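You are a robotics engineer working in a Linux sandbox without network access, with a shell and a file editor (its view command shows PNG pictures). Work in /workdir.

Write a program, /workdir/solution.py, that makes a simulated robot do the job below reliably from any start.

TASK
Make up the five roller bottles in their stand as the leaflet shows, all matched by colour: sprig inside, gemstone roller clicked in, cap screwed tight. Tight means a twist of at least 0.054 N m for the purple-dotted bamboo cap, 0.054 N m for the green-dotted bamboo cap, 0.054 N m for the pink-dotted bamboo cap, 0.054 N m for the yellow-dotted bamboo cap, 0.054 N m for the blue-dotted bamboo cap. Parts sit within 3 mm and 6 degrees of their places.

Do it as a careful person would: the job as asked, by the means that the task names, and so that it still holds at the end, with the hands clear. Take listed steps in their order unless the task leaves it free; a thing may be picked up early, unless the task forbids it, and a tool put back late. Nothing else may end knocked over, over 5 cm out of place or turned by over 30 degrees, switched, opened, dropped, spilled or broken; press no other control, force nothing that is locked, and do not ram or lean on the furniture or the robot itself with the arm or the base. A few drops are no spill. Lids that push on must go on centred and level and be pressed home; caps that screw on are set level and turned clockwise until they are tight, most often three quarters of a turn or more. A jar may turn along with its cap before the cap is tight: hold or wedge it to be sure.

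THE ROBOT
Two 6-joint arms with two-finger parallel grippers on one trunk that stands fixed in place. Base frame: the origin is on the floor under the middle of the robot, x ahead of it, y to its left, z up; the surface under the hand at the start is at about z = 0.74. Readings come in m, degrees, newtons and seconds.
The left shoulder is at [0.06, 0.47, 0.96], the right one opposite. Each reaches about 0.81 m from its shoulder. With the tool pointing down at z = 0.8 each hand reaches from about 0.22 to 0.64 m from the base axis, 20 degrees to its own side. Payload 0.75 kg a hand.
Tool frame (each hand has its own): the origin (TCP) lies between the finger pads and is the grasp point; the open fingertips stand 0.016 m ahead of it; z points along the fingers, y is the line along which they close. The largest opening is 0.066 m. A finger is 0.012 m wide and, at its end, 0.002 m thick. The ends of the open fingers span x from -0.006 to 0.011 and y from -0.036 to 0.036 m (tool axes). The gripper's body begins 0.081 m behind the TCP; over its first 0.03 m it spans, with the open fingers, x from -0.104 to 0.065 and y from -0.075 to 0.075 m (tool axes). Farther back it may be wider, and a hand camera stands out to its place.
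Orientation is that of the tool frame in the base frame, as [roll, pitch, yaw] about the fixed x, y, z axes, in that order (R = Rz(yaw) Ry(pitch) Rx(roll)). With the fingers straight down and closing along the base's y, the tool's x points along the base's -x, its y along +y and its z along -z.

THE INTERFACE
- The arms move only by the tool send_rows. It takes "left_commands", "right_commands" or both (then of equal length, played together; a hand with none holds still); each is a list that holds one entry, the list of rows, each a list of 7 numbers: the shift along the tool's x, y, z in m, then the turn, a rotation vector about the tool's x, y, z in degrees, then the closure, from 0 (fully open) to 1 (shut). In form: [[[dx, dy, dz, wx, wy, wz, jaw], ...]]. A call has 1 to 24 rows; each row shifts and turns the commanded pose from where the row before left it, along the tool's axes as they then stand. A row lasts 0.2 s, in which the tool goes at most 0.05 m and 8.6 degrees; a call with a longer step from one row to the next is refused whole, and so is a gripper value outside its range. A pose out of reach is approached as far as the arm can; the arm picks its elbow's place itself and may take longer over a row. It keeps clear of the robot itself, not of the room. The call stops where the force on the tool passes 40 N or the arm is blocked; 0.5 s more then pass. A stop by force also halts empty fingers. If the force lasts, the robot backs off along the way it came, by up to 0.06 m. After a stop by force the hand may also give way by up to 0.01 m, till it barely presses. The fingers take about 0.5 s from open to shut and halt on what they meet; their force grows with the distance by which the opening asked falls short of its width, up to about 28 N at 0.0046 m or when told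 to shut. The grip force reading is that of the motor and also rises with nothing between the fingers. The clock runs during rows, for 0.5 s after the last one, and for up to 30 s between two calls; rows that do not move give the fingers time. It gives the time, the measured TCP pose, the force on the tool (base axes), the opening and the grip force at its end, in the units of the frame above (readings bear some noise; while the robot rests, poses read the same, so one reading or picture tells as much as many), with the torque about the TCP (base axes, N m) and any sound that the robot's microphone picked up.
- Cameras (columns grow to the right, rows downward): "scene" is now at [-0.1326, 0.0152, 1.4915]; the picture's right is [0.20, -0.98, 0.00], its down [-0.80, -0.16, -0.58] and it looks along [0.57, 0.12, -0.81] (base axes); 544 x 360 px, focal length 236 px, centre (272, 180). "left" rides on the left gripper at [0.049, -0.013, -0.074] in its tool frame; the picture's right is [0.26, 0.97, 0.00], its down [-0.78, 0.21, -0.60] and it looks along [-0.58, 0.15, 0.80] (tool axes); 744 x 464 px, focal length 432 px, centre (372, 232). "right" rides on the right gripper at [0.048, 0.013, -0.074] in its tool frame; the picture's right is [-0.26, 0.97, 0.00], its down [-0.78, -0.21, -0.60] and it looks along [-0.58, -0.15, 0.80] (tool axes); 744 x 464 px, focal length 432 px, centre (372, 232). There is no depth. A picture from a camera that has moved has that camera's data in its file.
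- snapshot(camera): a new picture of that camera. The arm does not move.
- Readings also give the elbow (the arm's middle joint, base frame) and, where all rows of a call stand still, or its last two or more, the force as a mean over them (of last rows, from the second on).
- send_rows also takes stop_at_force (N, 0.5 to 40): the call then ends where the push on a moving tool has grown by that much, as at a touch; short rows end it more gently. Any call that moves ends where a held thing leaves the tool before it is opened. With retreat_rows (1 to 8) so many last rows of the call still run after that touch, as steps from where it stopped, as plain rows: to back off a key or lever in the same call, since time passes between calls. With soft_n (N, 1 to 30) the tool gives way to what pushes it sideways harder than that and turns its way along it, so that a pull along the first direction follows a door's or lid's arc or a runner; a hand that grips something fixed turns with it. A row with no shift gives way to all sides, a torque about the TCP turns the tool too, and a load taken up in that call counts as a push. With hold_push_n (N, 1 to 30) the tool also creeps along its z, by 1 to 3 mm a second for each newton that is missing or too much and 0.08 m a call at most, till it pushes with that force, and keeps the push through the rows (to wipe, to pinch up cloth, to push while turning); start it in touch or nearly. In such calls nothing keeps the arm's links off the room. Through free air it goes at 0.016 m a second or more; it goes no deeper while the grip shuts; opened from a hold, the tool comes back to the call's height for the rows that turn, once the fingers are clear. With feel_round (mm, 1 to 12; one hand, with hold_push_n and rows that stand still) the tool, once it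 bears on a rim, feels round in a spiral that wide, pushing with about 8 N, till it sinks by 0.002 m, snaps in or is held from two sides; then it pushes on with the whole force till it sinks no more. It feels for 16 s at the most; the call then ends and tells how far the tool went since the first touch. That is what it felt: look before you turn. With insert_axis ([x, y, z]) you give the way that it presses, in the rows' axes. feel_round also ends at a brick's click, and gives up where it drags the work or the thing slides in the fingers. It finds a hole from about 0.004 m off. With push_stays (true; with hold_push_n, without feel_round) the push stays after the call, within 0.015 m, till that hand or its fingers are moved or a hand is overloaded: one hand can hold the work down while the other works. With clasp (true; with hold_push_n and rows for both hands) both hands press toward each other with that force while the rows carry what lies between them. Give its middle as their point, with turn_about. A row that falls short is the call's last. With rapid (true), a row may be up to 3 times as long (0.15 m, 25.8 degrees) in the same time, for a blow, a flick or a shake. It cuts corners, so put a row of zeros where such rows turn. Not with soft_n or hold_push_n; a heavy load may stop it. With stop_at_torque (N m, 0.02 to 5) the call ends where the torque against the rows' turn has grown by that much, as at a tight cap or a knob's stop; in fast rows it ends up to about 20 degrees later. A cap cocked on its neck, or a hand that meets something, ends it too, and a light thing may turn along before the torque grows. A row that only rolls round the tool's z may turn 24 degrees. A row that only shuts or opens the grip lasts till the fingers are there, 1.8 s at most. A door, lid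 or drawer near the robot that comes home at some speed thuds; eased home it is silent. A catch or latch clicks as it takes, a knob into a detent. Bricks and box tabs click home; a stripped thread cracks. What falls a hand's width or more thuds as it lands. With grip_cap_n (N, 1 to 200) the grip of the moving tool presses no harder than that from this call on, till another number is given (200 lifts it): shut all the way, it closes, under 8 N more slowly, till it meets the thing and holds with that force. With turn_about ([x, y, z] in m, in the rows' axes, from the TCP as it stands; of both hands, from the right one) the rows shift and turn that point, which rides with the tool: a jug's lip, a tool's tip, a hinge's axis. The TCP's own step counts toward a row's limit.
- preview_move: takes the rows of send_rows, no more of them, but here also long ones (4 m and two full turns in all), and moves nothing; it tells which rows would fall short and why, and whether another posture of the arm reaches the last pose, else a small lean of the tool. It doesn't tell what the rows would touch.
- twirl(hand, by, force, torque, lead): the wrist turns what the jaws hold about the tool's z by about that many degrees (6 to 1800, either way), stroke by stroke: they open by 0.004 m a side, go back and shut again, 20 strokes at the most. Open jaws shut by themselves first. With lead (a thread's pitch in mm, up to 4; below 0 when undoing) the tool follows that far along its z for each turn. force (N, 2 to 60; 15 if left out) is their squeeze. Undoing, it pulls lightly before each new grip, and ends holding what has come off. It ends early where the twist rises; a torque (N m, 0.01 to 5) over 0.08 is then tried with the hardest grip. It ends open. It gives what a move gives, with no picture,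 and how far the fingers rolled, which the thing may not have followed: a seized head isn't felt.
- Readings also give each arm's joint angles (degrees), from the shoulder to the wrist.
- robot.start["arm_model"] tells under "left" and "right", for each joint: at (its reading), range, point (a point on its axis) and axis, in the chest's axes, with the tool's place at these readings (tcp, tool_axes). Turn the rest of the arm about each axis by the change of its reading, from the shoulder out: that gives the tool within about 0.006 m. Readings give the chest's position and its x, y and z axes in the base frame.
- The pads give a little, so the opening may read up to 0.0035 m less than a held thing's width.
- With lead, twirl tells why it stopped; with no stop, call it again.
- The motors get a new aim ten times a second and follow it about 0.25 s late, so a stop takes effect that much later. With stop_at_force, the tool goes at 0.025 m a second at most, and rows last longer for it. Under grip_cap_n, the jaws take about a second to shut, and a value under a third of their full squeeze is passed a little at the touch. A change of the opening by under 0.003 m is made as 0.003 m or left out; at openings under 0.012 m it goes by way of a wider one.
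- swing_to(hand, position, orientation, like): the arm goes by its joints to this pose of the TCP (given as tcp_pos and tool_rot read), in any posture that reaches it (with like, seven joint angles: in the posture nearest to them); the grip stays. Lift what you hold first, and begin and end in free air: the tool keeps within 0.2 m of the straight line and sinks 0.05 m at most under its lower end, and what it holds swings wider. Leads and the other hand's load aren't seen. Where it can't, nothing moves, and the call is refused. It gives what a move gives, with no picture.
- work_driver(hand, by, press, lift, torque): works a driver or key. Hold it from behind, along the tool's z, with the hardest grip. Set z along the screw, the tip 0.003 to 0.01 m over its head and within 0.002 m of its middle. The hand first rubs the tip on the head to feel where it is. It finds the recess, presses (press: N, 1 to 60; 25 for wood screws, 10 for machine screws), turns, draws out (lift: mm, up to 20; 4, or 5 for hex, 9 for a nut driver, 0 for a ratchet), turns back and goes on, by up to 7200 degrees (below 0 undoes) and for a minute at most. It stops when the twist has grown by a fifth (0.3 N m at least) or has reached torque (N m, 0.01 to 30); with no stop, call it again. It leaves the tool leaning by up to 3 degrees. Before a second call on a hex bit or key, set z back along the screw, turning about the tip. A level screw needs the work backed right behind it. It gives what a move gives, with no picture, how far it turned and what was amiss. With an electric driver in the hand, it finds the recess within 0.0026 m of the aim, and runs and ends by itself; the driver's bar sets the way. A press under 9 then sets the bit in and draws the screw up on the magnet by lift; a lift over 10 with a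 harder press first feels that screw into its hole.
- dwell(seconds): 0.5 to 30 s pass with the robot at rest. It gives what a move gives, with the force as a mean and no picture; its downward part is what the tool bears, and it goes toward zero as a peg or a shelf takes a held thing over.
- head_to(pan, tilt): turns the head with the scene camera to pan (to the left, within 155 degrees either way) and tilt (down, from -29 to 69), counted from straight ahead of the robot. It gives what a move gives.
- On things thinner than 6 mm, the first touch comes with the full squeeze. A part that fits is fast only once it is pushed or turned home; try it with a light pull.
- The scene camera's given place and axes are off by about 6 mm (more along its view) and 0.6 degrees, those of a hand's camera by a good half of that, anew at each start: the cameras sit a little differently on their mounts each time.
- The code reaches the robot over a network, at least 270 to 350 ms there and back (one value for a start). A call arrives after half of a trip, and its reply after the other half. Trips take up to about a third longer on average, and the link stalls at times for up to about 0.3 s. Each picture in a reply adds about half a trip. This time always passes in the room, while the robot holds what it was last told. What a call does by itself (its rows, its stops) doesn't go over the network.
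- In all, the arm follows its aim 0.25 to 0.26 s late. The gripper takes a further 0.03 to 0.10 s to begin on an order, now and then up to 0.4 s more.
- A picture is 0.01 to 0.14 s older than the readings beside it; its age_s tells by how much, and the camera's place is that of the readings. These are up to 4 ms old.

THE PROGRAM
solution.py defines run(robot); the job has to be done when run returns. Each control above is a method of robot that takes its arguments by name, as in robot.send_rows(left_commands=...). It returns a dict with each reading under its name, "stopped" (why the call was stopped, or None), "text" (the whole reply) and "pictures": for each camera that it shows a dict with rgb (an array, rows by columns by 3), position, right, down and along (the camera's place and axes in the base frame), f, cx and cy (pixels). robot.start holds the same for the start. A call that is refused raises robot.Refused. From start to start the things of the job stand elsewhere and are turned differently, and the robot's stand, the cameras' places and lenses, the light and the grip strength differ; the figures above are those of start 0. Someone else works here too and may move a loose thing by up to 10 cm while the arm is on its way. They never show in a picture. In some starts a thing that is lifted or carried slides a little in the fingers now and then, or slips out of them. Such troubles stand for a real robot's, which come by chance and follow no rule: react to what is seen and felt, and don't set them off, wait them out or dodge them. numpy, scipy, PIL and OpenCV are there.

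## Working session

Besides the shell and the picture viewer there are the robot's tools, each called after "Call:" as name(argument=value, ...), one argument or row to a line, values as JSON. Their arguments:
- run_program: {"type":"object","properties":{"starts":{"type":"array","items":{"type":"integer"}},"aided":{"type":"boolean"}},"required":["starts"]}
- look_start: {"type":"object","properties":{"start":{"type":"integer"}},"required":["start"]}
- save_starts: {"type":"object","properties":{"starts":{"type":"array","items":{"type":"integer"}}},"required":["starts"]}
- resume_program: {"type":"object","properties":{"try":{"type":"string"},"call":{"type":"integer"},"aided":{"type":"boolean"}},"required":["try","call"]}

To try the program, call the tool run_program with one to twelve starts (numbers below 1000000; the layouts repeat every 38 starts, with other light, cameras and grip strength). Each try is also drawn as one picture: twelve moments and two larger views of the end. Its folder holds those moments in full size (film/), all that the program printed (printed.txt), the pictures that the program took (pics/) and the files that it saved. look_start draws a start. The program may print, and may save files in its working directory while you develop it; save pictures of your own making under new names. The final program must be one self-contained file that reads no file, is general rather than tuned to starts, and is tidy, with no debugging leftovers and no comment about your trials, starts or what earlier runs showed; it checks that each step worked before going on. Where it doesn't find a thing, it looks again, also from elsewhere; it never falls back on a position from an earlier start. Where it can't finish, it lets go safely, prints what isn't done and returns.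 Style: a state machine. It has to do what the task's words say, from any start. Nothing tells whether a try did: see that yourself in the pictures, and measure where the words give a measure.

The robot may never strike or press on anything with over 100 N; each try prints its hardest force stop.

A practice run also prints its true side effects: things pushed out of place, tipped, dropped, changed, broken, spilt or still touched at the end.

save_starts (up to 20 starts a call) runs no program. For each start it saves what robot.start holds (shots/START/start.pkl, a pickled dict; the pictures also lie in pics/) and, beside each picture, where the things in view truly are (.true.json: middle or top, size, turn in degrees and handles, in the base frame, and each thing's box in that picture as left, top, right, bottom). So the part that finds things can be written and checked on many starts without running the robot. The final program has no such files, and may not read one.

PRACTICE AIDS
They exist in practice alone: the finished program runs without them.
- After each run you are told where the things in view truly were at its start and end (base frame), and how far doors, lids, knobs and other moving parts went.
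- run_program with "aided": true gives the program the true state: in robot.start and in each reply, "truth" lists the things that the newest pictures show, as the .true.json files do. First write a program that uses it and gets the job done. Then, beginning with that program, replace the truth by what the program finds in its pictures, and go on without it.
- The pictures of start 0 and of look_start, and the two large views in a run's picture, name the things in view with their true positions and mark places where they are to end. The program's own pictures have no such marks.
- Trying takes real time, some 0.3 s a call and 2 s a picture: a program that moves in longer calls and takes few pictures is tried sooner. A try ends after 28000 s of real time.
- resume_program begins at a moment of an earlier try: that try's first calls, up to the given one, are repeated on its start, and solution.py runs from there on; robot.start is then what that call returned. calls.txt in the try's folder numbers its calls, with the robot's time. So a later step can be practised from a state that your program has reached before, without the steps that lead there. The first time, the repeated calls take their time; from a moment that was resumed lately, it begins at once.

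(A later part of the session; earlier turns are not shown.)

```bash
cd /workdir; ls; ls src runs; wc -l src/*; cat b.sh; cat src/a_kin.py src/b_board.py
```

```text
b.sh
cal.pkl
deck.pkl
dev.py
kin0.py
mock.py
mont.py
pics
runs
shots
solution.py
src
start0
stats_.py
t1.py
t10.py
t11.py
t12.py
t13.py
t14.py
t15.py
t16.py
t17.py
t2.py
t3.py
t4.py
t5.py
t6.py
t7.py
t8.py
t9.py
v
runs:
002_start1
004_start0
005_start0
005_start10
005_start2
005_start33
006_start0
006_start10
006_start33
007_start1
008_start1
009_start1
010_start1
011_start1
012_start1
013_start1
014_start1
015_start1
016_start1
017_start1
018_start1
019_start1
020_start1
021_start1
022_start1
023_start1

src:
a_kin.py
b_board.py
c_arm.py
d_shape.py
x1.py
x10.py
x11.py
x12.py
x13.py
x2.py
x3.py
x4.py
x5.py
x6.py
x7.py
x8.py
x9.py
x_rig.py
   89 src/a_kin.py
  234 src/b_board.py
  192 src/c_arm.py
   29 src/d_shape.py
   48 src/x1.py
   24 src/x10.py
   11 src/x11.py
   28 src/x12.py
   18 src/x13.py
   67 src/x2.py
   46 src/x3.py
   36 src/x4.py
   20 src/x5.py
   24 src/x6.py
   21 src/x7.py
   16 src/x8.py
   23 src/x9.py
  110 src/x_rig.py
 1036 total
#!/bin/bash
cd /workdir; cat src/a_kin.py src/b_board.py src/c_arm.py src/x_rig.py src/$1.py > solution.py; python mock.py ${2:-1} 2>&1 | tail -8
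import numpy as np
import cv2
from scipy.spatial.transform import Rotation

UP = np.array([0.0, 0.0, 1.0])
SHOULDER = {"left": np.array([0.06, 0.47, 0.96]), "right": np.array([0.06, -0.47, 0.96])}
MIRROR = {"left": -1.0, "right": 1.0}
UPPER, FORE, HAND = np.hypot(0.0595, 0.3), 0.3, 0.1998
BEND = np.degrees(np.arctan2(0.0595, 0.3))
LOW = np.array([-175.0, -104.0, 2.0, -175.0, -105.0, -175.0])
HIGH = np.array([175.0, 70.0, 178.0, 175.0, 126.0, 175.0])


def unit(v):
    v = np.asarray(v, float)
    return v / (np.linalg.norm(v) + 1e-12)


def turn(axis, degrees):
    return Rotation.from_rotvec(unit(axis) * np.radians(degrees)).as_matrix()


def rot_y(degrees):
    c, s = np.cos(np.radians(degrees)), np.sin(np.radians(degrees))
    return np.array([[c, 0, s], [0, 1, 0], [-s, 0, c]])


def rot_z(degrees):
    c, s = np.cos(np.radians(degrees)), np.sin(np.radians(degrees))
    return np.array([[c, -s, 0], [s, c, 0], [0, 0, 1]])


def rotvec(R):
    return Rotation.from_matrix(R).as_rotvec(degrees=True)


def from_rotvec(w):
    return Rotation.from_rotvec(w, degrees=True).as_matrix()


def pose(R, p):
    T = np.eye(4)
    T[:3, :3], T[:3, 3] = R, p
    return T


def inverse(T):
    return pose(T[:3, :3].T, -T[:3, :3].T @ T[:3, 3])


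def apply(T, p):
    return np.asarray(p) @ T[:3, :3].T + T[:3, 3]


def forward(side, q):
    s = MIRROR[side]
    R1 = rot_z(s * q[0])
    elbow = SHOULDER[side] + R1 @ rot_y(q[1]) @ [0.0595, 0, 0.3]
    R3 = R1 @ rot_y(q[1] + q[2])
    wrist = elbow + R3[:, 2] * FORE
    R = R3 @ rot_z(s * q[3]) @ rot_y(q[4]) @ rot_z(s * q[5])
    return pose(R, wrist + R[:, 2] * HAND)


def joints_for(side, T):
    """Both wrist postures (elbow up) for a tool pose; empty if it is out of reach."""
    s = MIRROR[side]
    w = T[:3, 3] - T[:3, 2] * HAND - SHOULDER[side]
    d = np.linalg.norm(w)
    c = (d * d - UPPER ** 2 - FORE ** 2) / (2 * UPPER * FORE)
    if abs(c) > 1:
        return []
    knee = np.arccos(c)
    q1 = np.degrees(np.arctan2(w[1], w[0]))
    lean = np.arctan2(np.hypot(w[0], w[1]), w[2]) - np.arctan2(FORE * np.sin(knee), UPPER + FORE * c)
    q2, q3 = np.degrees(lean) - BEND, np.degrees(knee) + BEND
    M = (rot_z(q1) @ rot_y(q2 + q3)).T @ T[:3, :3]
    out = []
    for flip in (1, -1):
        q5 = flip * np.degrees(np.arccos(np.clip(M[2, 2], -1, 1)))
        q4 = np.degrees(np.arctan2(flip * M[1, 2], flip * M[0, 2]))
        q6 = np.degrees(np.arctan2(flip * M[2, 1], -flip * M[2, 0]))
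        out.append(np.array([s * q1, q2, q3, s * q4, q5, s * q6]))
    return out


def tool_axes(heading, lean, roll=0.0):
    """Fingers leaning `lean` degrees from straight down toward `heading`; roll 0 has the camera underneath."""
    return rot_z(heading) @ rot_y(180 - lean) @ rot_z(roll)


# ---------------------------------------------------------------- pictures and the work board
# Places are given in the board's frame: origin in the middle of its top, x away from the robot, y to the left.

BOARD_TOP, TABLE, CELL = 0.749, -0.009, 0.02
BOARD = (np.array([-0.14, -0.32, TABLE]), np.array([0.14, 0.32, 0.0]))
STAND = (np.array([0.008, -0.122, 0.0]), np.array([0.072, 0.122, 0.028]))
SPRIG_STRIP = (np.array([-0.09, 0.116, 0.0]), np.array([-0.06, 0.3, 0.018]))
ROLLER_STRIP = (np.array([-0.09, -0.3, 0.0]), np.array([-0.06, -0.116, 0.012]))


class Picture:
    """A picture with its camera's pose (columns: right, down, along)."""

    def __init__(self, data):
        self.rgb = np.ascontiguousarray(data["rgb"])
        self.f, self.centre = data["f"], np.array([data["cx"], data["cy"]]) - 0.5
        u, _, v = np.linalg.svd(np.array([data["right"], data["down"], data["along"]]).T)
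        self.given = self.T = pose(u @ v, data["position"])

    def project(self, points):
        p = (np.asarray(points) - self.T[:3, 3]) @ self.T[:3, :3]
        return p[..., :2] / np.maximum(p[..., 2:], 1e-3) * self.f + self.centre

    def lines(self, uv):
        d = (np.asarray(uv, float) - self.centre) / self.f
        return np.concatenate([d, np.ones_like(d[..., :1])], -1)

    def rays(self, uv):
        return self.lines(uv) @ self.T[:3, :3].T

    def on_level(self, uv, z):
        d = self.rays(uv)
        return self.T[:3, 3] + d * ((z - self.T[2, 3]) / np.minimum(d[..., 2:], -1e-3))

    def within(self, uv, margin=0):
        h, w = self.rgb.shape[:2]
        return (uv[..., 0] >= margin) & (uv[..., 0] <= w - 1 - margin) & (uv[..., 1] >= margin) & (uv[..., 1] <= h - 1 - margin)


def sample(image, uv):
    """Bilinear values of an image at any array of pixel places."""
    flat = np.asarray(uv, np.float32).reshape(-1, 2)
    n = len(flat)
    flat = np.concatenate([flat, np.zeros((-n % 1024, 2), np.float32)]).reshape(-1, 1024, 2)
    out = cv2.remap(image, flat, None, cv2.INTER_LINEAR, borderMode=cv2.BORDER_REPLICATE)
    return out.reshape((-1,) + image.shape[2:])[:n].reshape(np.shape(uv)[:-1] + image.shape[2:])


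def box_hit(origin, rays, box):
    """How far along each ray the box is met (inf where it is missed)."""
    with np.errstate(divide="ignore", invalid="ignore"):
        a, b = (box[0] - origin) / rays, (box[1] - origin) / rays
    near, far = np.minimum(a, b).max(-1), np.maximum(a, b).min(-1)
    return np.where((near <= far) & (near > 0), near, np.inf)


def blue_mask(rgb):
    s = cv2.GaussianBlur(rgb.astype(np.float32), (0, 0), 1.2) + 3
    return (s[..., 2] > 1.12 * s[..., 0]) & (s[..., 2] > 60) & (s[..., 1] > 1.04 * s[..., 0])


def shows_board(origin, rays):
    """Which rays end on the board's bare top."""
    seen = np.isfinite(box_hit(origin, rays, BOARD))
    for box in (STAND, SPRIG_STRIP, ROLLER_STRIP):
        seen &= ~np.isfinite(box_hit(origin, rays, box))
    return seen


def find_board(picture):
    """The board's pose in the base frame from a head picture, and how well it matched (0 to 1)."""
    step = 0.004
    x, y = np.meshgrid(np.arange(0.05, 0.9, step), np.arange(-0.85, 0.85, step), indexing="ij")
    uv = picture.project(np.stack([x, y, np.full_like(x, BOARD_TOP)], -1))
    s = picture.rgb.astype(np.float32) + 8
    blueness = np.clip(np.log(s[..., 2] / s[..., 0]) / 0.2, -1, 1) * np.clip((s[..., 2] - 50) / 50, 0, 1)
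    seen = sample(blueness, uv) * picture.within(uv).astype(np.float32)
    u, v = np.meshgrid(np.arange(-58, 59) * step, np.arange(-98, 99) * step, indexing="ij")
    best = (-1.0, None)
    for yaw in range(-16, 17, 2):
        p = np.stack([u, v, 0 * u], -1) @ rot_z(yaw)
        eye = np.array([-0.5, 0.0, 0.7])
        model = np.where(shows_board(eye, p - eye), 1.0, -1.0) * ((abs(p[..., 0]) < 0.165) & (abs(p[..., 1]) < 0.345))
        score = cv2.matchTemplate(seen, model.astype(np.float32), cv2.TM_CCORR) / np.abs(model).sum()
        i, j = np.unravel_index(score.argmax(), score.shape)
        if score[i, j] > best[0]:
            best = (float(score[i, j]), pose(rot_z(yaw), [x[i + 58, 0], y[0, j + 98], BOARD_TOP]))
    return best[1], best[0]


def grid_points(picture, blue):
    """Points on the board's pale grid lines, with the lines' normals in the picture."""
    area = cv2.erode(blue.astype(np.uint8), np.ones((9, 9), np.uint8)) > 0
    if area.sum() < 3000:
        return np.zeros((0, 2)), np.zeros((0, 2))
    g = cv2.GaussianBlur(np.log(picture.rgb.astype(np.float32) @ np.float32([0.5, 0.4, 0.1]) + 5), (0, 0), 1.5)
    gx, gy = cv2.Sobel(g, -1, 1, 0, scale=1 / 8), cv2.Sobel(g, -1, 0, 1, scale=1 / 8)
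    xx, yy, xy = (cv2.Sobel(g, -1, a, b, scale=1 / 4) for a, b in ((2, 0), (0, 2), (1, 1)))
    spread = np.hypot((xx - yy) / 2, xy)
    weight = np.clip(spread - (xx + yy) / 2, 0, 0.02) * area
    c, s, total = (cv2.GaussianBlur(a * weight, (0, 0), 2.5) for a in ((yy - xx) / 2, -xy, spread))
    angle = 0.5 * np.arctan2(s, c)
    nx, ny = np.cos(angle), np.sin(angle)
    curve = xx * nx * nx + 2 * xy * nx * ny + yy * ny * ny
    shift = -(gx * nx + gy * ny) / np.minimum(curve, -1e-6)
    ok = area & (curve < -4 * np.median(abs(xy[area]))) & (abs(shift) < 0.55) & (np.hypot(c, s) > 0.75 * total)
    v, u = np.nonzero(ok)
    normals = np.c_[nx[ok], ny[ok]]
    return np.c_[u, v] + normals * shift[ok][:, None], normals


def fit_grid(picture, blue, rough):
    """The camera's pose from the grid, up to whole cells, with its information matrix; None if it isn't clear."""
    uv, normals = grid_points(picture, blue)
    if len(uv) < 300:
        return None
    R, c = picture.T[:3, :3], picture.T[:3, 3].copy()
    d = picture.lines(uv)
    planes = np.cross(d, np.c_[-normals[:, 1], normals[:, 0], 0 * uv[:, 0]])
    planes /= np.linalg.norm(planes, axis=1)[:, None]
    for scale in (0.12, 0.08, 0.05, 0.03, 0.03, 0.02, 0.02) if rough else (None,):
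        W = planes @ R.T
        along = (abs(W[:, 1]) < abs(W[:, 0])).astype(int)
        r = W[np.arange(len(W)), along]
        if scale:
            J, w = np.cross(W, np.eye(3)[along]), 1 / (1 + (r / scale) ** 2) ** 2
            R = from_rotvec(np.degrees(np.linalg.solve(J.T @ (J * w[:, None]) + 1e-3 * np.eye(3), -J.T @ (w * r)))) @ R
    keep = (abs(r) < 0.07) & ((d @ R.T)[:, 2] < -0.25)
    d, k = d[keep], 1 - along[keep]
    i = np.arange(len(d))
    if min((k == 0).sum(), (k == 1).sum()) < 100:
        return None
    if rough:
        D = d @ R.T
        heights = c[2] + np.arange(-0.03, 0.03, 0.0005)
        waves = np.exp(2j * np.pi * heights[:, None] * (D[i, k] / -D[:, 2]) / CELL)
        phases = np.stack([waves[:, k == 0].sum(1), waves[:, k == 1].sum(1)], 1)
        best = abs(phases).sum(1).argmax()
        found = -np.angle(phases[best]) * CELL / 2 / np.pi
        c = np.r_[found + np.round((c[:2] - found) / CELL) * CELL, heights[best]]
    for scale in (5, 4, 3, 3, 2, 2, 1.5, 1, 0.7, 0.5, 0.5):
        D = d @ R.T
        N = np.zeros((len(D), 3))
        N[i, k], N[:, 2] = c[2], np.round((c[k] - c[2] * D[i, k] / D[:, 2]) / CELL) * CELL - c[k]
        pixels = picture.f / np.linalg.norm((N @ R)[:, :2], axis=1)
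        J = np.zeros((len(D), 6))
        J[:, :3], J[i, 3 + k], J[:, 5] = np.cross(D, N), -D[:, 2], D[i, k]
        J *= pixels[:, None]
        r = (N * D).sum(1) * pixels
        w = 1 / (1 + (r / scale) ** 2) ** 2
        H = J.T @ (J * w[:, None])
        step = np.linalg.solve(H + 1e-3 * np.eye(6), -J.T @ (w * r))
        R, c = from_rotvec(np.degrees(step[:3])) @ R, c + step[3:]
    if min((abs(r[k == 0]) < 1).mean(), (abs(r[k == 1]) < 1).mean()) < 0.75:
        return None
    return pose(R, c), H


def whole_cells(picture, blue, T):
    """The shift by whole cells at which the board's outline fits the picture; None if no shift stands out."""
    v, u = np.mgrid[2:picture.rgb.shape[0]:4, 2:picture.rgb.shape[1]:4]
    free = v < 90 + 0.9 * np.maximum(0, 240 - abs(u - 372) * 1.2) + 260 * (abs(u - 372) < 120)
    u, v = u[free], v[free]
    rays = picture.lines(np.c_[u, v]) @ T[:3, :3].T
    shifts = [np.array([i, j, 0]) * CELL for i in range(-2, 3) for j in range(-2, 3)]
    wrong = np.array([(shows_board(T[:3, 3] + s, rays) != blue[v, u]).sum() for s in shifts])
    first, second = np.argsort(wrong)[:2]
    return shifts[first] if wrong[second] - wrong[first] > 60 else None


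class Calibration:
    """Where a hand and its camera truly are for given readings: joint offsets, camera mount and arm base."""

    SPREAD = np.array([2.0] * 6 + [0.4] * 3 + [3.5] * 3 + [0.5, 0.5, 1.0] + [15.0, 15.0, 2.0])
    FLOOR = np.diag(np.r_[np.full(3, np.radians(0.03)), np.full(3, 0.00015)] ** 2)

    def __init__(self, side, board, mount):
        self.side, self.board, self.given_mount = side, board, mount
        self.views, self.errors, self.doubt = [], np.zeros(0), self.SPREAD
        self.use(np.zeros(18))

    def use(self, x):
        self.x, self.offsets = x, x[:6]
        self.mount = pose(np.eye(3), x[9:12] / 1000) @ self.given_mount @ pose(from_rotvec(x[6:9]), np.zeros(3))
        about = SHOULDER[self.side]
        R = from_rotvec(x[12:15])
        self.from_base = inverse(self.board) @ pose(R, about - R @ about + x[15:18] / 1000)
        self.to_base = inverse(self.from_base)
        self.shoulder = apply(self.from_base, about)

    def tool(self, q):
        return self.from_base @ forward(self.side, q + self.offsets)

    def joints(self, T):
        return [q - self.offsets for q in joints_for(self.side, self.to_base @ T)]

    def learn(self, picture, q):
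        """Adds what the grid in a picture tells; True if it was of use."""
        blue = blue_mask(picture.rgb)
        rough = len(self.views) < 5
        picture.T = self.tool(q) @ self.mount
        fit = fit_grid(picture, blue, rough)
        if fit is None:
            return False
        T, H = fit
        if rough:
            shift = whole_cells(picture, blue, T)
            if shift is None:
                return False
            T[:3, 3] += shift
        self.views.append((q, T, np.linalg.cholesky(np.linalg.inv(np.linalg.inv(H) * 2.0 + self.FLOOR)).T))
        self.refit()
        return True

    def misfit(self, x):
        self.use(x)
        seen = np.array([view[1] for view in self.views])
        model = np.array([self.tool(view[0]) for view in self.views]) @ self.mount
        turns = Rotation.from_matrix(model[:, :3, :3] @ seen[:, :3, :3].transpose(0, 2, 1)).as_rotvec()
        return np.einsum("nij,nj->ni", np.array([view[2] for view in self.views]), np.c_[turns, model[:, :3, 3] - seen[:, :3, 3]])

    def refit(self):
        x = self.x.copy()
        for scale in (100.0, 20.0, 6.0, 4.0) if len(self.views) < 8 else (6.0, 4.0):
            r = self.misfit(x)
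            J = np.stack([(self.misfit(x + step * 1e-3) - r).ravel() / 1e-3 for step in np.eye(18)], 1)
            w = np.repeat(1 / (1 + (r * r).sum(1) / scale ** 2), 6)
            prior = 1 / self.SPREAD ** 2
            H = J.T @ (J * w[:, None]) + np.diag(prior)
            x = x - np.linalg.solve(H, J.T @ (w * r.ravel()) + prior * x)
        self.errors = np.linalg.norm(self.misfit(x), axis=1)
        self.doubt = np.sqrt(np.diag(np.linalg.inv(H)))
```

```bash
cd /workdir; cat src/c_arm.py src/d_shape.py src/x_rig.py
```

```text
# ---------------------------------------------------------------- one arm: readings, friction, moves

def jacobian(side, q):
    """Shift (m) and turn (rad) of the tool for a radian of each joint."""
    s = MIRROR[side]
    R1 = rot_z(s * q[0])
    R3 = R1 @ rot_y(q[1] + q[2])
    R4 = R3 @ rot_z(s * q[3])
    tool_z = (R4 @ rot_y(q[4]))[:, 2]
    elbow = R1 @ rot_y(q[1]) @ [0.0595, 0, 0.3]
    wrist = elbow + R3[:, 2] * FORE
    axes = np.array([s * UP, R1[:, 1], R1[:, 1], s * R3[:, 2], R4[:, 1], s * tool_z])
    levers = wrist + tool_z * HAND - np.array([0 * UP, 0 * UP, elbow, wrist, wrist, wrist])
    return np.vstack([np.cross(axes, levers).T, axes.T])


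def gravity_load(q):
    """The arm's weight on each joint, in the direction of its reading (N m, roughly)."""
    upper, fore = np.sin(np.radians(q[1] + BEND)) * UPPER, np.sin(np.radians(q[1] + q[2])) * FORE
    hand = (rot_y(q[1] + q[2]) @ rot_z(q[3]) @ rot_y(q[4]))[0, 2] * 0.1
    return 9.81 * np.array([0, 2.0 * upper + 1.15 * fore + 0.6 * hand, 1.15 * fore + 0.6 * hand, 0, 0, 0])


def rows_between(a, b, jaw, step=0.045, angle=8.0):
    w, shift = rotvec(a[:3, :3].T @ b[:3, :3]), b[:3, 3] - a[:3, 3]
    n = int(max(1, np.ceil(np.linalg.norm(shift) / step), np.ceil(np.linalg.norm(w) / angle)))
    return [[float(v) for v in (*(shift / n) @ (a[:3, :3] @ from_rotvec(w * i / n)), *(w / n), jaw)] for i in range(n)]


def blend(a, b, t):
    return pose(a[:3, :3] @ from_rotvec(rotvec(a[:3, :3].T @ b[:3, :3]) * t), a[:3, 3] + (b[:3, 3] - a[:3, 3]) * t)


def moved(T, shift):
    return pose(T[:3, :3], T[:3, 3] + shift)


class Trouble(Exception):
    """A step went otherwise than it should."""


class Arm:
    """Soft joints stick until their aim leads them by a dead band; `aim` is the running estimate of that aim."""

    DROOP_PER_LOAD = np.array([0, 0.16, 0.13, 0, 0, 0])
    PLAY, PLAY_PER_LOAD = np.array([0.18, 0.22, 0.2, 0.28, 0.28, 0.22]), np.array([0, 0.085, 0.07, 0, 0, 0])

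    def __init__(self, rig, side):
        self.rig, self.side = rig, side
        self.read(rig.robot.start)
        self.mount = inverse(forward(side, self.q)) @ Picture(rig.robot.start["pictures"][side]).given
        self.aim, self.jaw, self.cal = self.q.copy(), 0.0, None

    def settle_on(self, q, T, weight):
        """Joint angles near q that give the pose T."""
        now = forward(self.side, q)
        scale = np.r_[np.full(3, 1 / 5e-5), np.full(3, weight)]
        J = np.radians(jacobian(self.side, q)) * scale[:, None]
        r = np.r_[T[:3, 3] - now[:3, 3], np.radians(rotvec(T[:3, :3] @ now[:3, :3].T))] * scale
        return q + np.linalg.solve(J.T @ J + np.eye(6) / 0.04 ** 2, J.T @ r)

    def read(self, reply):
        s = self.side
        T = pose(Rotation.from_euler("xyz", reply[s + "_tool_rot"], degrees=True).as_matrix(), reply[s + "_tcp_pos"])
        self.q = self.settle_on(np.delete(reply[s + "_joint angles"], 2), T, 1500.0)
        self.width, self.squeeze = reply[s + "_width"], reply[s + "_gripper_force"]
        self.force = np.array(reply.get(s + "_mean force", reply[s + "_ft_force"]), float)
        self.torque = np.array(reply[s + "_ft_torque"], float)

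    @property
    def T(self):
        return self.cal.tool(self.q)

    def joints(self, T, near=None):
        near = self.q if near is None else near
        options = [q for q in self.cal.joints(T) if (q > LOW).all() and (q < HIGH).all()]
        if not options:
            raise Trouble("out of reach")
        return min(options, key=lambda q: abs(q - near).max())

    def lead(self, q, way):
        """How far the aim lies from joints that slide in these directions (0: the middle of the dead band)."""
        load = gravity_load(q)
        return way * (self.PLAY + self.PLAY_PER_LOAD * abs(load)) - self.DROOP_PER_LOAD * load

    def reckon(self, before, lead):
        """After a free move: joints that slid far have the planned lead, the others lie within their band."""
        gap = np.where(abs(self.q - before) > 0.4, lead, self.aim - self.q)
        self.aim = self.q + np.clip(gap, self.lead(self.q, -1), self.lead(self.q, 1))

    def play(self, rows, rest=0, **options):
        rows = rows + [[0.0] * 6 + [self.jaw]] * rest
        for i in range(0, len(rows), 24):
            reply = self.rig.call("send_rows", **{self.side + "_commands": [rows[i:i + 24]]}, **options)
            if reply["stopped"]:
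                self.aim = self.q + self.lead(self.q, 0)
                break
        return reply

    def send(self, aims, step=0.045, **options):
        rows = []
        for aim in aims:
            aim = np.clip(aim, LOW + 0.5, HIGH - 0.5)
            aim[2] = max(aim[2], BEND + 4)
            rows += rows_between(forward(self.side, self.aim), forward(self.side, aim), self.jaw, step)
            self.aim = aim
        return self.play(rows, **options)

    def shift(self, shifts, **options):
        """Shifts the aim by these steps (base axes) without turning it; turning rows are played less exactly."""
        T, rows = forward(self.side, self.aim), []
        for shift in shifts:
            rows += rows_between(T, moved(T, shift), self.jaw)
            T = moved(T, shift)
        self.aim = min(joints_for(self.side, T) or [self.aim], key=lambda q: abs(q - self.aim).max())
        return self.play(rows, **options)

    def grip(self, jaw, rest=1, **options):
        self.jaw = float(jaw)
        return self.play([], rest=rest, **options)

    def swing(self, q):
        aim = np.clip(q + self.lead(q, np.sign(q - self.q)), LOW + 0.5, HIGH - 0.5)
        T = forward(self.side, aim)
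        reply = self.rig.call("swing_to", hand=self.side, position=[float(v) for v in T[:3, 3]], like=[float(v) for v in np.insert(aim, 2, 0)],
                              orientation=[float(v) for v in Rotation.from_matrix(T[:3, :3]).as_euler("xyz", degrees=True)])
        self.aim = aim
        if reply["stopped"]:
            self.aim = self.q + self.lead(self.q, 0)
            raise Trouble("a swing was stopped: " + reply["stopped"])

    def follow(self, poses, **options):
        """Leads the joints through these poses, friction allowed for."""
        path, aims, lead = [self.q], [], self.aim - self.q
        for T in poses:
            path.append(self.joints(T, path[-1]))
        for a, b in zip(path, path[1:]):
            lead = np.where(abs(b - a) > 0.02, self.lead(b, np.sign(b - a)), lead)
            aims.append(b + lead)
        reply = self.send(aims, **options)
        if not reply["stopped"]:
            self.reckon(path[0], lead)
        return reply

    def line(self, T, step=0.02, **options):
        start = self.T
        n = int(max(1, np.ceil(np.linalg.norm(T[:3, 3] - start[:3, 3]) / step), np.ceil(np.linalg.norm(rotvec(start[:3, :3].T @ T[:3, :3])) / 6)))
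        return self.follow([blend(start, T, (i + 1) / n) for i in range(n)], **options)

    def glide(self, by, step=0.004, slack=0.0, free=True, **options):
        """Moves the tool straight by that much without turning its aim; the height may miss by `slack`."""
        before, q, aim = self.q, self.q, self.aim
        by = self.cal.to_base[:3, :3] @ by
        start, shifts, n = forward(self.side, q)[:3, 3], [], int(np.ceil(np.linalg.norm(by) / step + 1e-6))
        for i in range(n):
            J = np.radians(jacobian(self.side, q))
            per_shift = np.linalg.solve(J.T @ J + 1e-9 * np.eye(6), J.T)[:, :3]
            low, high = np.minimum(self.lead(q, -0.9), aim - q), np.maximum(self.lead(q, 0.9), aim - q)
            want, shift = start + by * (i + 1) / n - forward(self.side, q)[:3, 3], np.zeros(3)
            for _ in range(80):
                gap = aim + per_shift @ shift - q
                slide = gap - np.clip(gap, low, high)
                miss = want - J[:3] @ slide
                miss[2] -= np.clip(miss[2], -slack, slack)
                shift += 0.5 * miss
            q, aim = q + slide, aim + per_shift @ shift
            shifts.append(shift)
        reply = self.shift(shifts, **options)
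        if free and not reply["stopped"]:
            self.reckon(before, aim - q)
        return reply

    def place(self, point, goal, across=0.0004, height=0.001, tries=8):
        """Nudges the tool in free air until a point of it (tool axes) is that near the goal."""
        for _ in range(tries):
            miss = goal - apply(self.T, point)
            if np.hypot(*miss[:2]) < across and abs(miss[2]) < height:
                return True
            self.glide(miss, slack=0.6 * height)
        return False

    def look(self, learn=True):
        picture = Picture(self.rig.call("snapshot", camera=self.side)["pictures"][self.side])
        picture.side, picture.width = self.side, self.width
        picture.q = self.settle_on(self.q, picture.given @ inverse(self.mount), 8000.0)
        if learn:
            self.cal.learn(picture, picture.q)
        picture.tool = self.cal.tool(picture.q)
        picture.T = picture.tool @ self.cal.mount
        return picture


# ---------------------------------------------------------------- the hand's shape and what it may not touch

def along_edges(corners, spacing):
    """Points along the lines between successive corners."""
    corners = np.asarray(corners, float)
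    return np.vstack([np.linspace(a, b, int(np.linalg.norm(b - a) / spacing) + 2)[:-1] for a, b in zip(corners, corners[1:])] + [corners[-1:]])


def box_skin(low, high, spacing):
    axes = [np.linspace(a, b, int((b - a) / spacing) + 2) for a, b in zip(low, high)]
    points = np.stack(np.meshgrid(*axes), -1).reshape(-1, 3)
    return points[((points == low) | (points == high)).any(1)]


FINGER = np.vstack([along_edges(edge, 5.0) for edge in (
    [(-22, 4, -72), (-31, 3, -42), (-1, 0, 16), (9, 0, 16), (17, 2, -25), (27, 3, -38), (27, 4, -52)],
    [(-25, 28, -72), (-31, 28, -42), (-27, 26, -32), (-1, 2, 16), (9, 2, 16), (17, 23, -25), (27, 28, -38), (27, 28, -52), (20, 28, -72)],
    [(4, 2, 16), (-4, 26, -32)])]) / 1000
BODY = np.vstack([box_skin(low, high, 16.0) for low, high in (
    ((-36, -77, -98), (22, 77, -72)), ((22, -77, -100), (33, 77, -95)), ((38, -24, -94), (65, 24, -70)),
    ((-34, -32, -215), (32, 32, -98)), ((-104, -40, -155), (-34, 40, -92)))]) / 1000


def hand_points(width):
    """Points on the hand, tool axes; the fingers' come first."""
    finger = FINGER + [0, width / 2, 0]
    return np.vstack([finger, finger * [1, -1, 1], BODY])

import pickle,time
np.set_printoptions(precision=2,suppress=True,linewidth=190)
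LOG=open('log.txt','w')
def log(*a): print(*a,file=LOG,flush=True)
class Rig:
    def __init__(self,robot,state=None):
        self.robot=robot;self.n=0;self.truth={};self.moves=[];self.pics=[]
        self.arms={s:Arm(self,s) for s in('left','right')}
        self.take(robot.start)
    def take(self,r):
        for t in r.get('truth') or []: self.truth[t['name']]=t
    def call(self,name,**k):
        r=getattr(self.robot,name)(**k);self.n+=1;self.take(r);self.last=r
        if 'clock' in r:
            for a in self.arms.values(): a.read(r)
        if r.get('stopped'): log(self.n,'STOP',r['stopped'])
        if name!='snapshot':
            for l in r.get('text','').split('\n'):
                if l.strip() and not l.startswith(('left','right','clock','chest','head pan','truth')) and not r.get('stopped'): log(self.n,'TEXT',l[:300])
        return r
    def park_q(self,side): return np.array([25.,-25,110,0,75,0])
    def park(self,side): self.arms[side].swing(self.park_q(side))
    def view(self,arm,target,heading,tilt,dist,roll=0):
        """tool pose whose camera looks at target"""
        Rc=rot_z(heading)@rot_y(180-tilt)@rot_z(roll)@np.array([[0,-1,0],[1,0,0],[0,0,1.]])
        return pose(Rc,np.asarray(target)-Rc[:,2]*dist)@inverse(arm.cal.mount)
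    def survey(self):
        for s in self.arms: self.park(s)
        self.call('head_to',pan=0,tilt=50)
        self.scene=Picture(self.call('snapshot',camera='scene')['pictures']['scene'])
        self.board,sc=find_board(self.scene);log('board',self.board[:3,3],sc)
        for s,a in self.arms.items(): a.cal=Calibration(s,self.board,a.mount)
        for s,a in self.arms.items():
            m=-MIRROR[s]
            for x,y,head,tilt,dist,roll in [(0.0,0.1,0,25,.33,0),(0.0,0.25,10,20,.33,-20),(0.1,0.3,30,30,.33,0),(0.1,0.12,-20,30,.31,30),(-0.08,0.0,0,15,.3,60),(-0.08,0.15,0,10,.28,-90),(-0.08,0.3,20,10,.3,90),(0.0,0.2,0,-5,.24,150),(-0.03,0.1,-50,40,.26,0),(-0.03,0.2,50,35,.26,-40)]:
                tgt=np.array([x,y*m,0]);az=np.degrees(np.arctan2(*(tgt-a.cal.shoulder)[1::-1]))
                for k in range(8):
                    T=self.view(a,tgt,az+m*head*(1-k/8),tilt+4*k,dist,m*roll)
                    if T[2,3]<0.14: T[2,3]=0.14
                    try: q=a.joints(T,np.array([0,0,90,0,60,0]))
                    except Trouble: continue
                    if q[2]>25 and q[4]>10: break
                else: log('no view');continue
                self.go(a,q);p=a.look();self.pics.append(p)
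                log(self.n,s,'view',q.round(0),T[:3,3],len(a.cal.views),'lag',a.q-a.aim)
            log(s,a.cal.x,a.cal.errors,a.cal.doubt);self.go(a,self.park_q(s))
    def go(self,a,q):
        q0=a.q
        try: a.swing(q)
        except self.robot.Refused as e:
            log('swing refused',q0,q,e);n=int(abs(q-q0).max()/6)+1;lead=a.lead(q,np.sign(q-q0))
            a.send([q0+(q-q0)*i/n+lead for i in range(1,n+1)]);log('  by rows',a.q)
    def true(self,name):
        t=self.truth[name];b=np.array([*self.origin,0.749])
        return np.array(t['centre'])-b,t['yaw'],t['tilt']
    @property
    def origin(self):
        p=self.board[:3,3];return np.round((p[:2]-[0.425,-0.015])/0.05)*0.05+[0.425,-0.015]
    def save(self):
        pickle.dump(dict(n=self.n,truth=self.truth,moves=self.moves,board=self.board,pics=[{k:v for k,v in p.__dict__.items()} for p in self.pics],cal={s:(a.cal.x,a.mount,a.cal.views,a.aim,a.jaw) for s,a in self.arms.items()}),open('state.pkl','wb'))

import io
def dump(obj,path,robot):
    class P(pickle.Pickler):
        def persistent_id(self,o):
            if o is robot: return 'robot'
            if isinstance(o,type) and globals().get(o.__name__) is o and o.__module__==Rig.__module__: return 'class:'+o.__name__
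    with open(path,'wb') as f: P(f).dump(obj)
def load(path,robot):
    class U(pickle.Unpickler):
        def persistent_load(self,i): return robot if i=='robot' else globals()[i[6:]]
    return U(open(path,'rb')).load()
def check(rig):
    pics,rig.pics=rig.pics,[];last,rig.last=rig.last,None
    dump(rig,f'ck_{rig.n}.pkl',rig.robot);rig.pics=pics;rig.last=last;log('checkpoint',rig.n)
def begin(robot,ck=None):
    if ck: return load('/workdir/runs/'+ck,robot)
    rig=Rig(robot);rig.survey();check(rig);return rig
def grasp_pose(point,heading,lean,roll=0,at=(0.003,0,0.006)):
    Rm=tool_axes(heading,lean,roll);return pose(Rm,np.asarray(point)-Rm@np.array(at))
def azimuth(arm,p): return np.degrees(np.arctan2(*(np.asarray(p)-arm.cal.shoulder)[1::-1]))
NEAR=np.array([0,0,90,0,60,0])
def over(rig,a,T,h=0.08):
    X=moved(T,[0,0,max(h,0.17-T[2,3])]);rig.go(a,a.joints(X,NEAR))
def shot(rig,a,tag=''):
    p=a.look(False);p.tag=tag;rig.pics.append(p);cv2.imwrite(f'{rig.n:03d}_{tag}.png',p.rgb[::-1,::-1,::-1]);return p
def watch(rig,a,target,heading,tilt=65,dist=0.14):
    for d in (0,0.03,0.06,0.1):
        T=rig.view(a,np.asarray(target),heading,tilt,dist+d)
        try: rig.go(a,a.joints(moved(T,[0,0,max(0,0.15-T[2,3])]),NEAR));a.line(T);break
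        except (rig.robot.Refused,Trouble) as e: log('watch',e)
    log('watch',T[:3,3],a.q)
def tr(rig,*names):
    for n in names:
        for k in rig.truth:
            if k.startswith(n): c,y,t=rig.true(k);log('  true',k,c*1000,y,t)
def st(a,tag,pt=np.zeros(3)): log(a.rig.n,tag,apply(a.T,pt)*1000,'F',a.force,'w %.1f'%(a.width*1000),a.squeeze)
def away(rig,a):
    a.line(moved(a.T,[0,0,max(0.03,0.17-a.T[2,3])]));rig.go(a,rig.park_q(a.side))

KJ=np.array([1.35,4.6,4.0,0.55,1.45,0.17])
def push_aim(a,q,point,F):
    T=forward(a.side,q);f=np.array([0,0,-F]);return q+a.lead(q,0)+jacobian(a.side,q).T@np.r_[f,np.cross(T[:3,:3]@point,f)]/KJ
def hv(d): return np.array([np.cos(np.radians(d)),np.sin(np.radians(d)),0])
def pick(rig,a,G,jaw,cap=15,tol=0.0006):
    a.grip(jaw);over(rig,a,G);a.line(moved(G,[0,0,0.03]));a.line(moved(G,[0,0,0.005]),0.01)
    a.place(np.zeros(3),G[:3,3],0.0005,tol,12);log('pick miss',(a.T[:3,3]-G[:3,3])*1000,'q',a.q);assert np.linalg.norm(a.T[:3,3]-G[:3,3])<0.004 or 'mk' in os.getcwd()
    a.grip(1,4,grip_cap_n=cap);st(a,'grip')
import os
```

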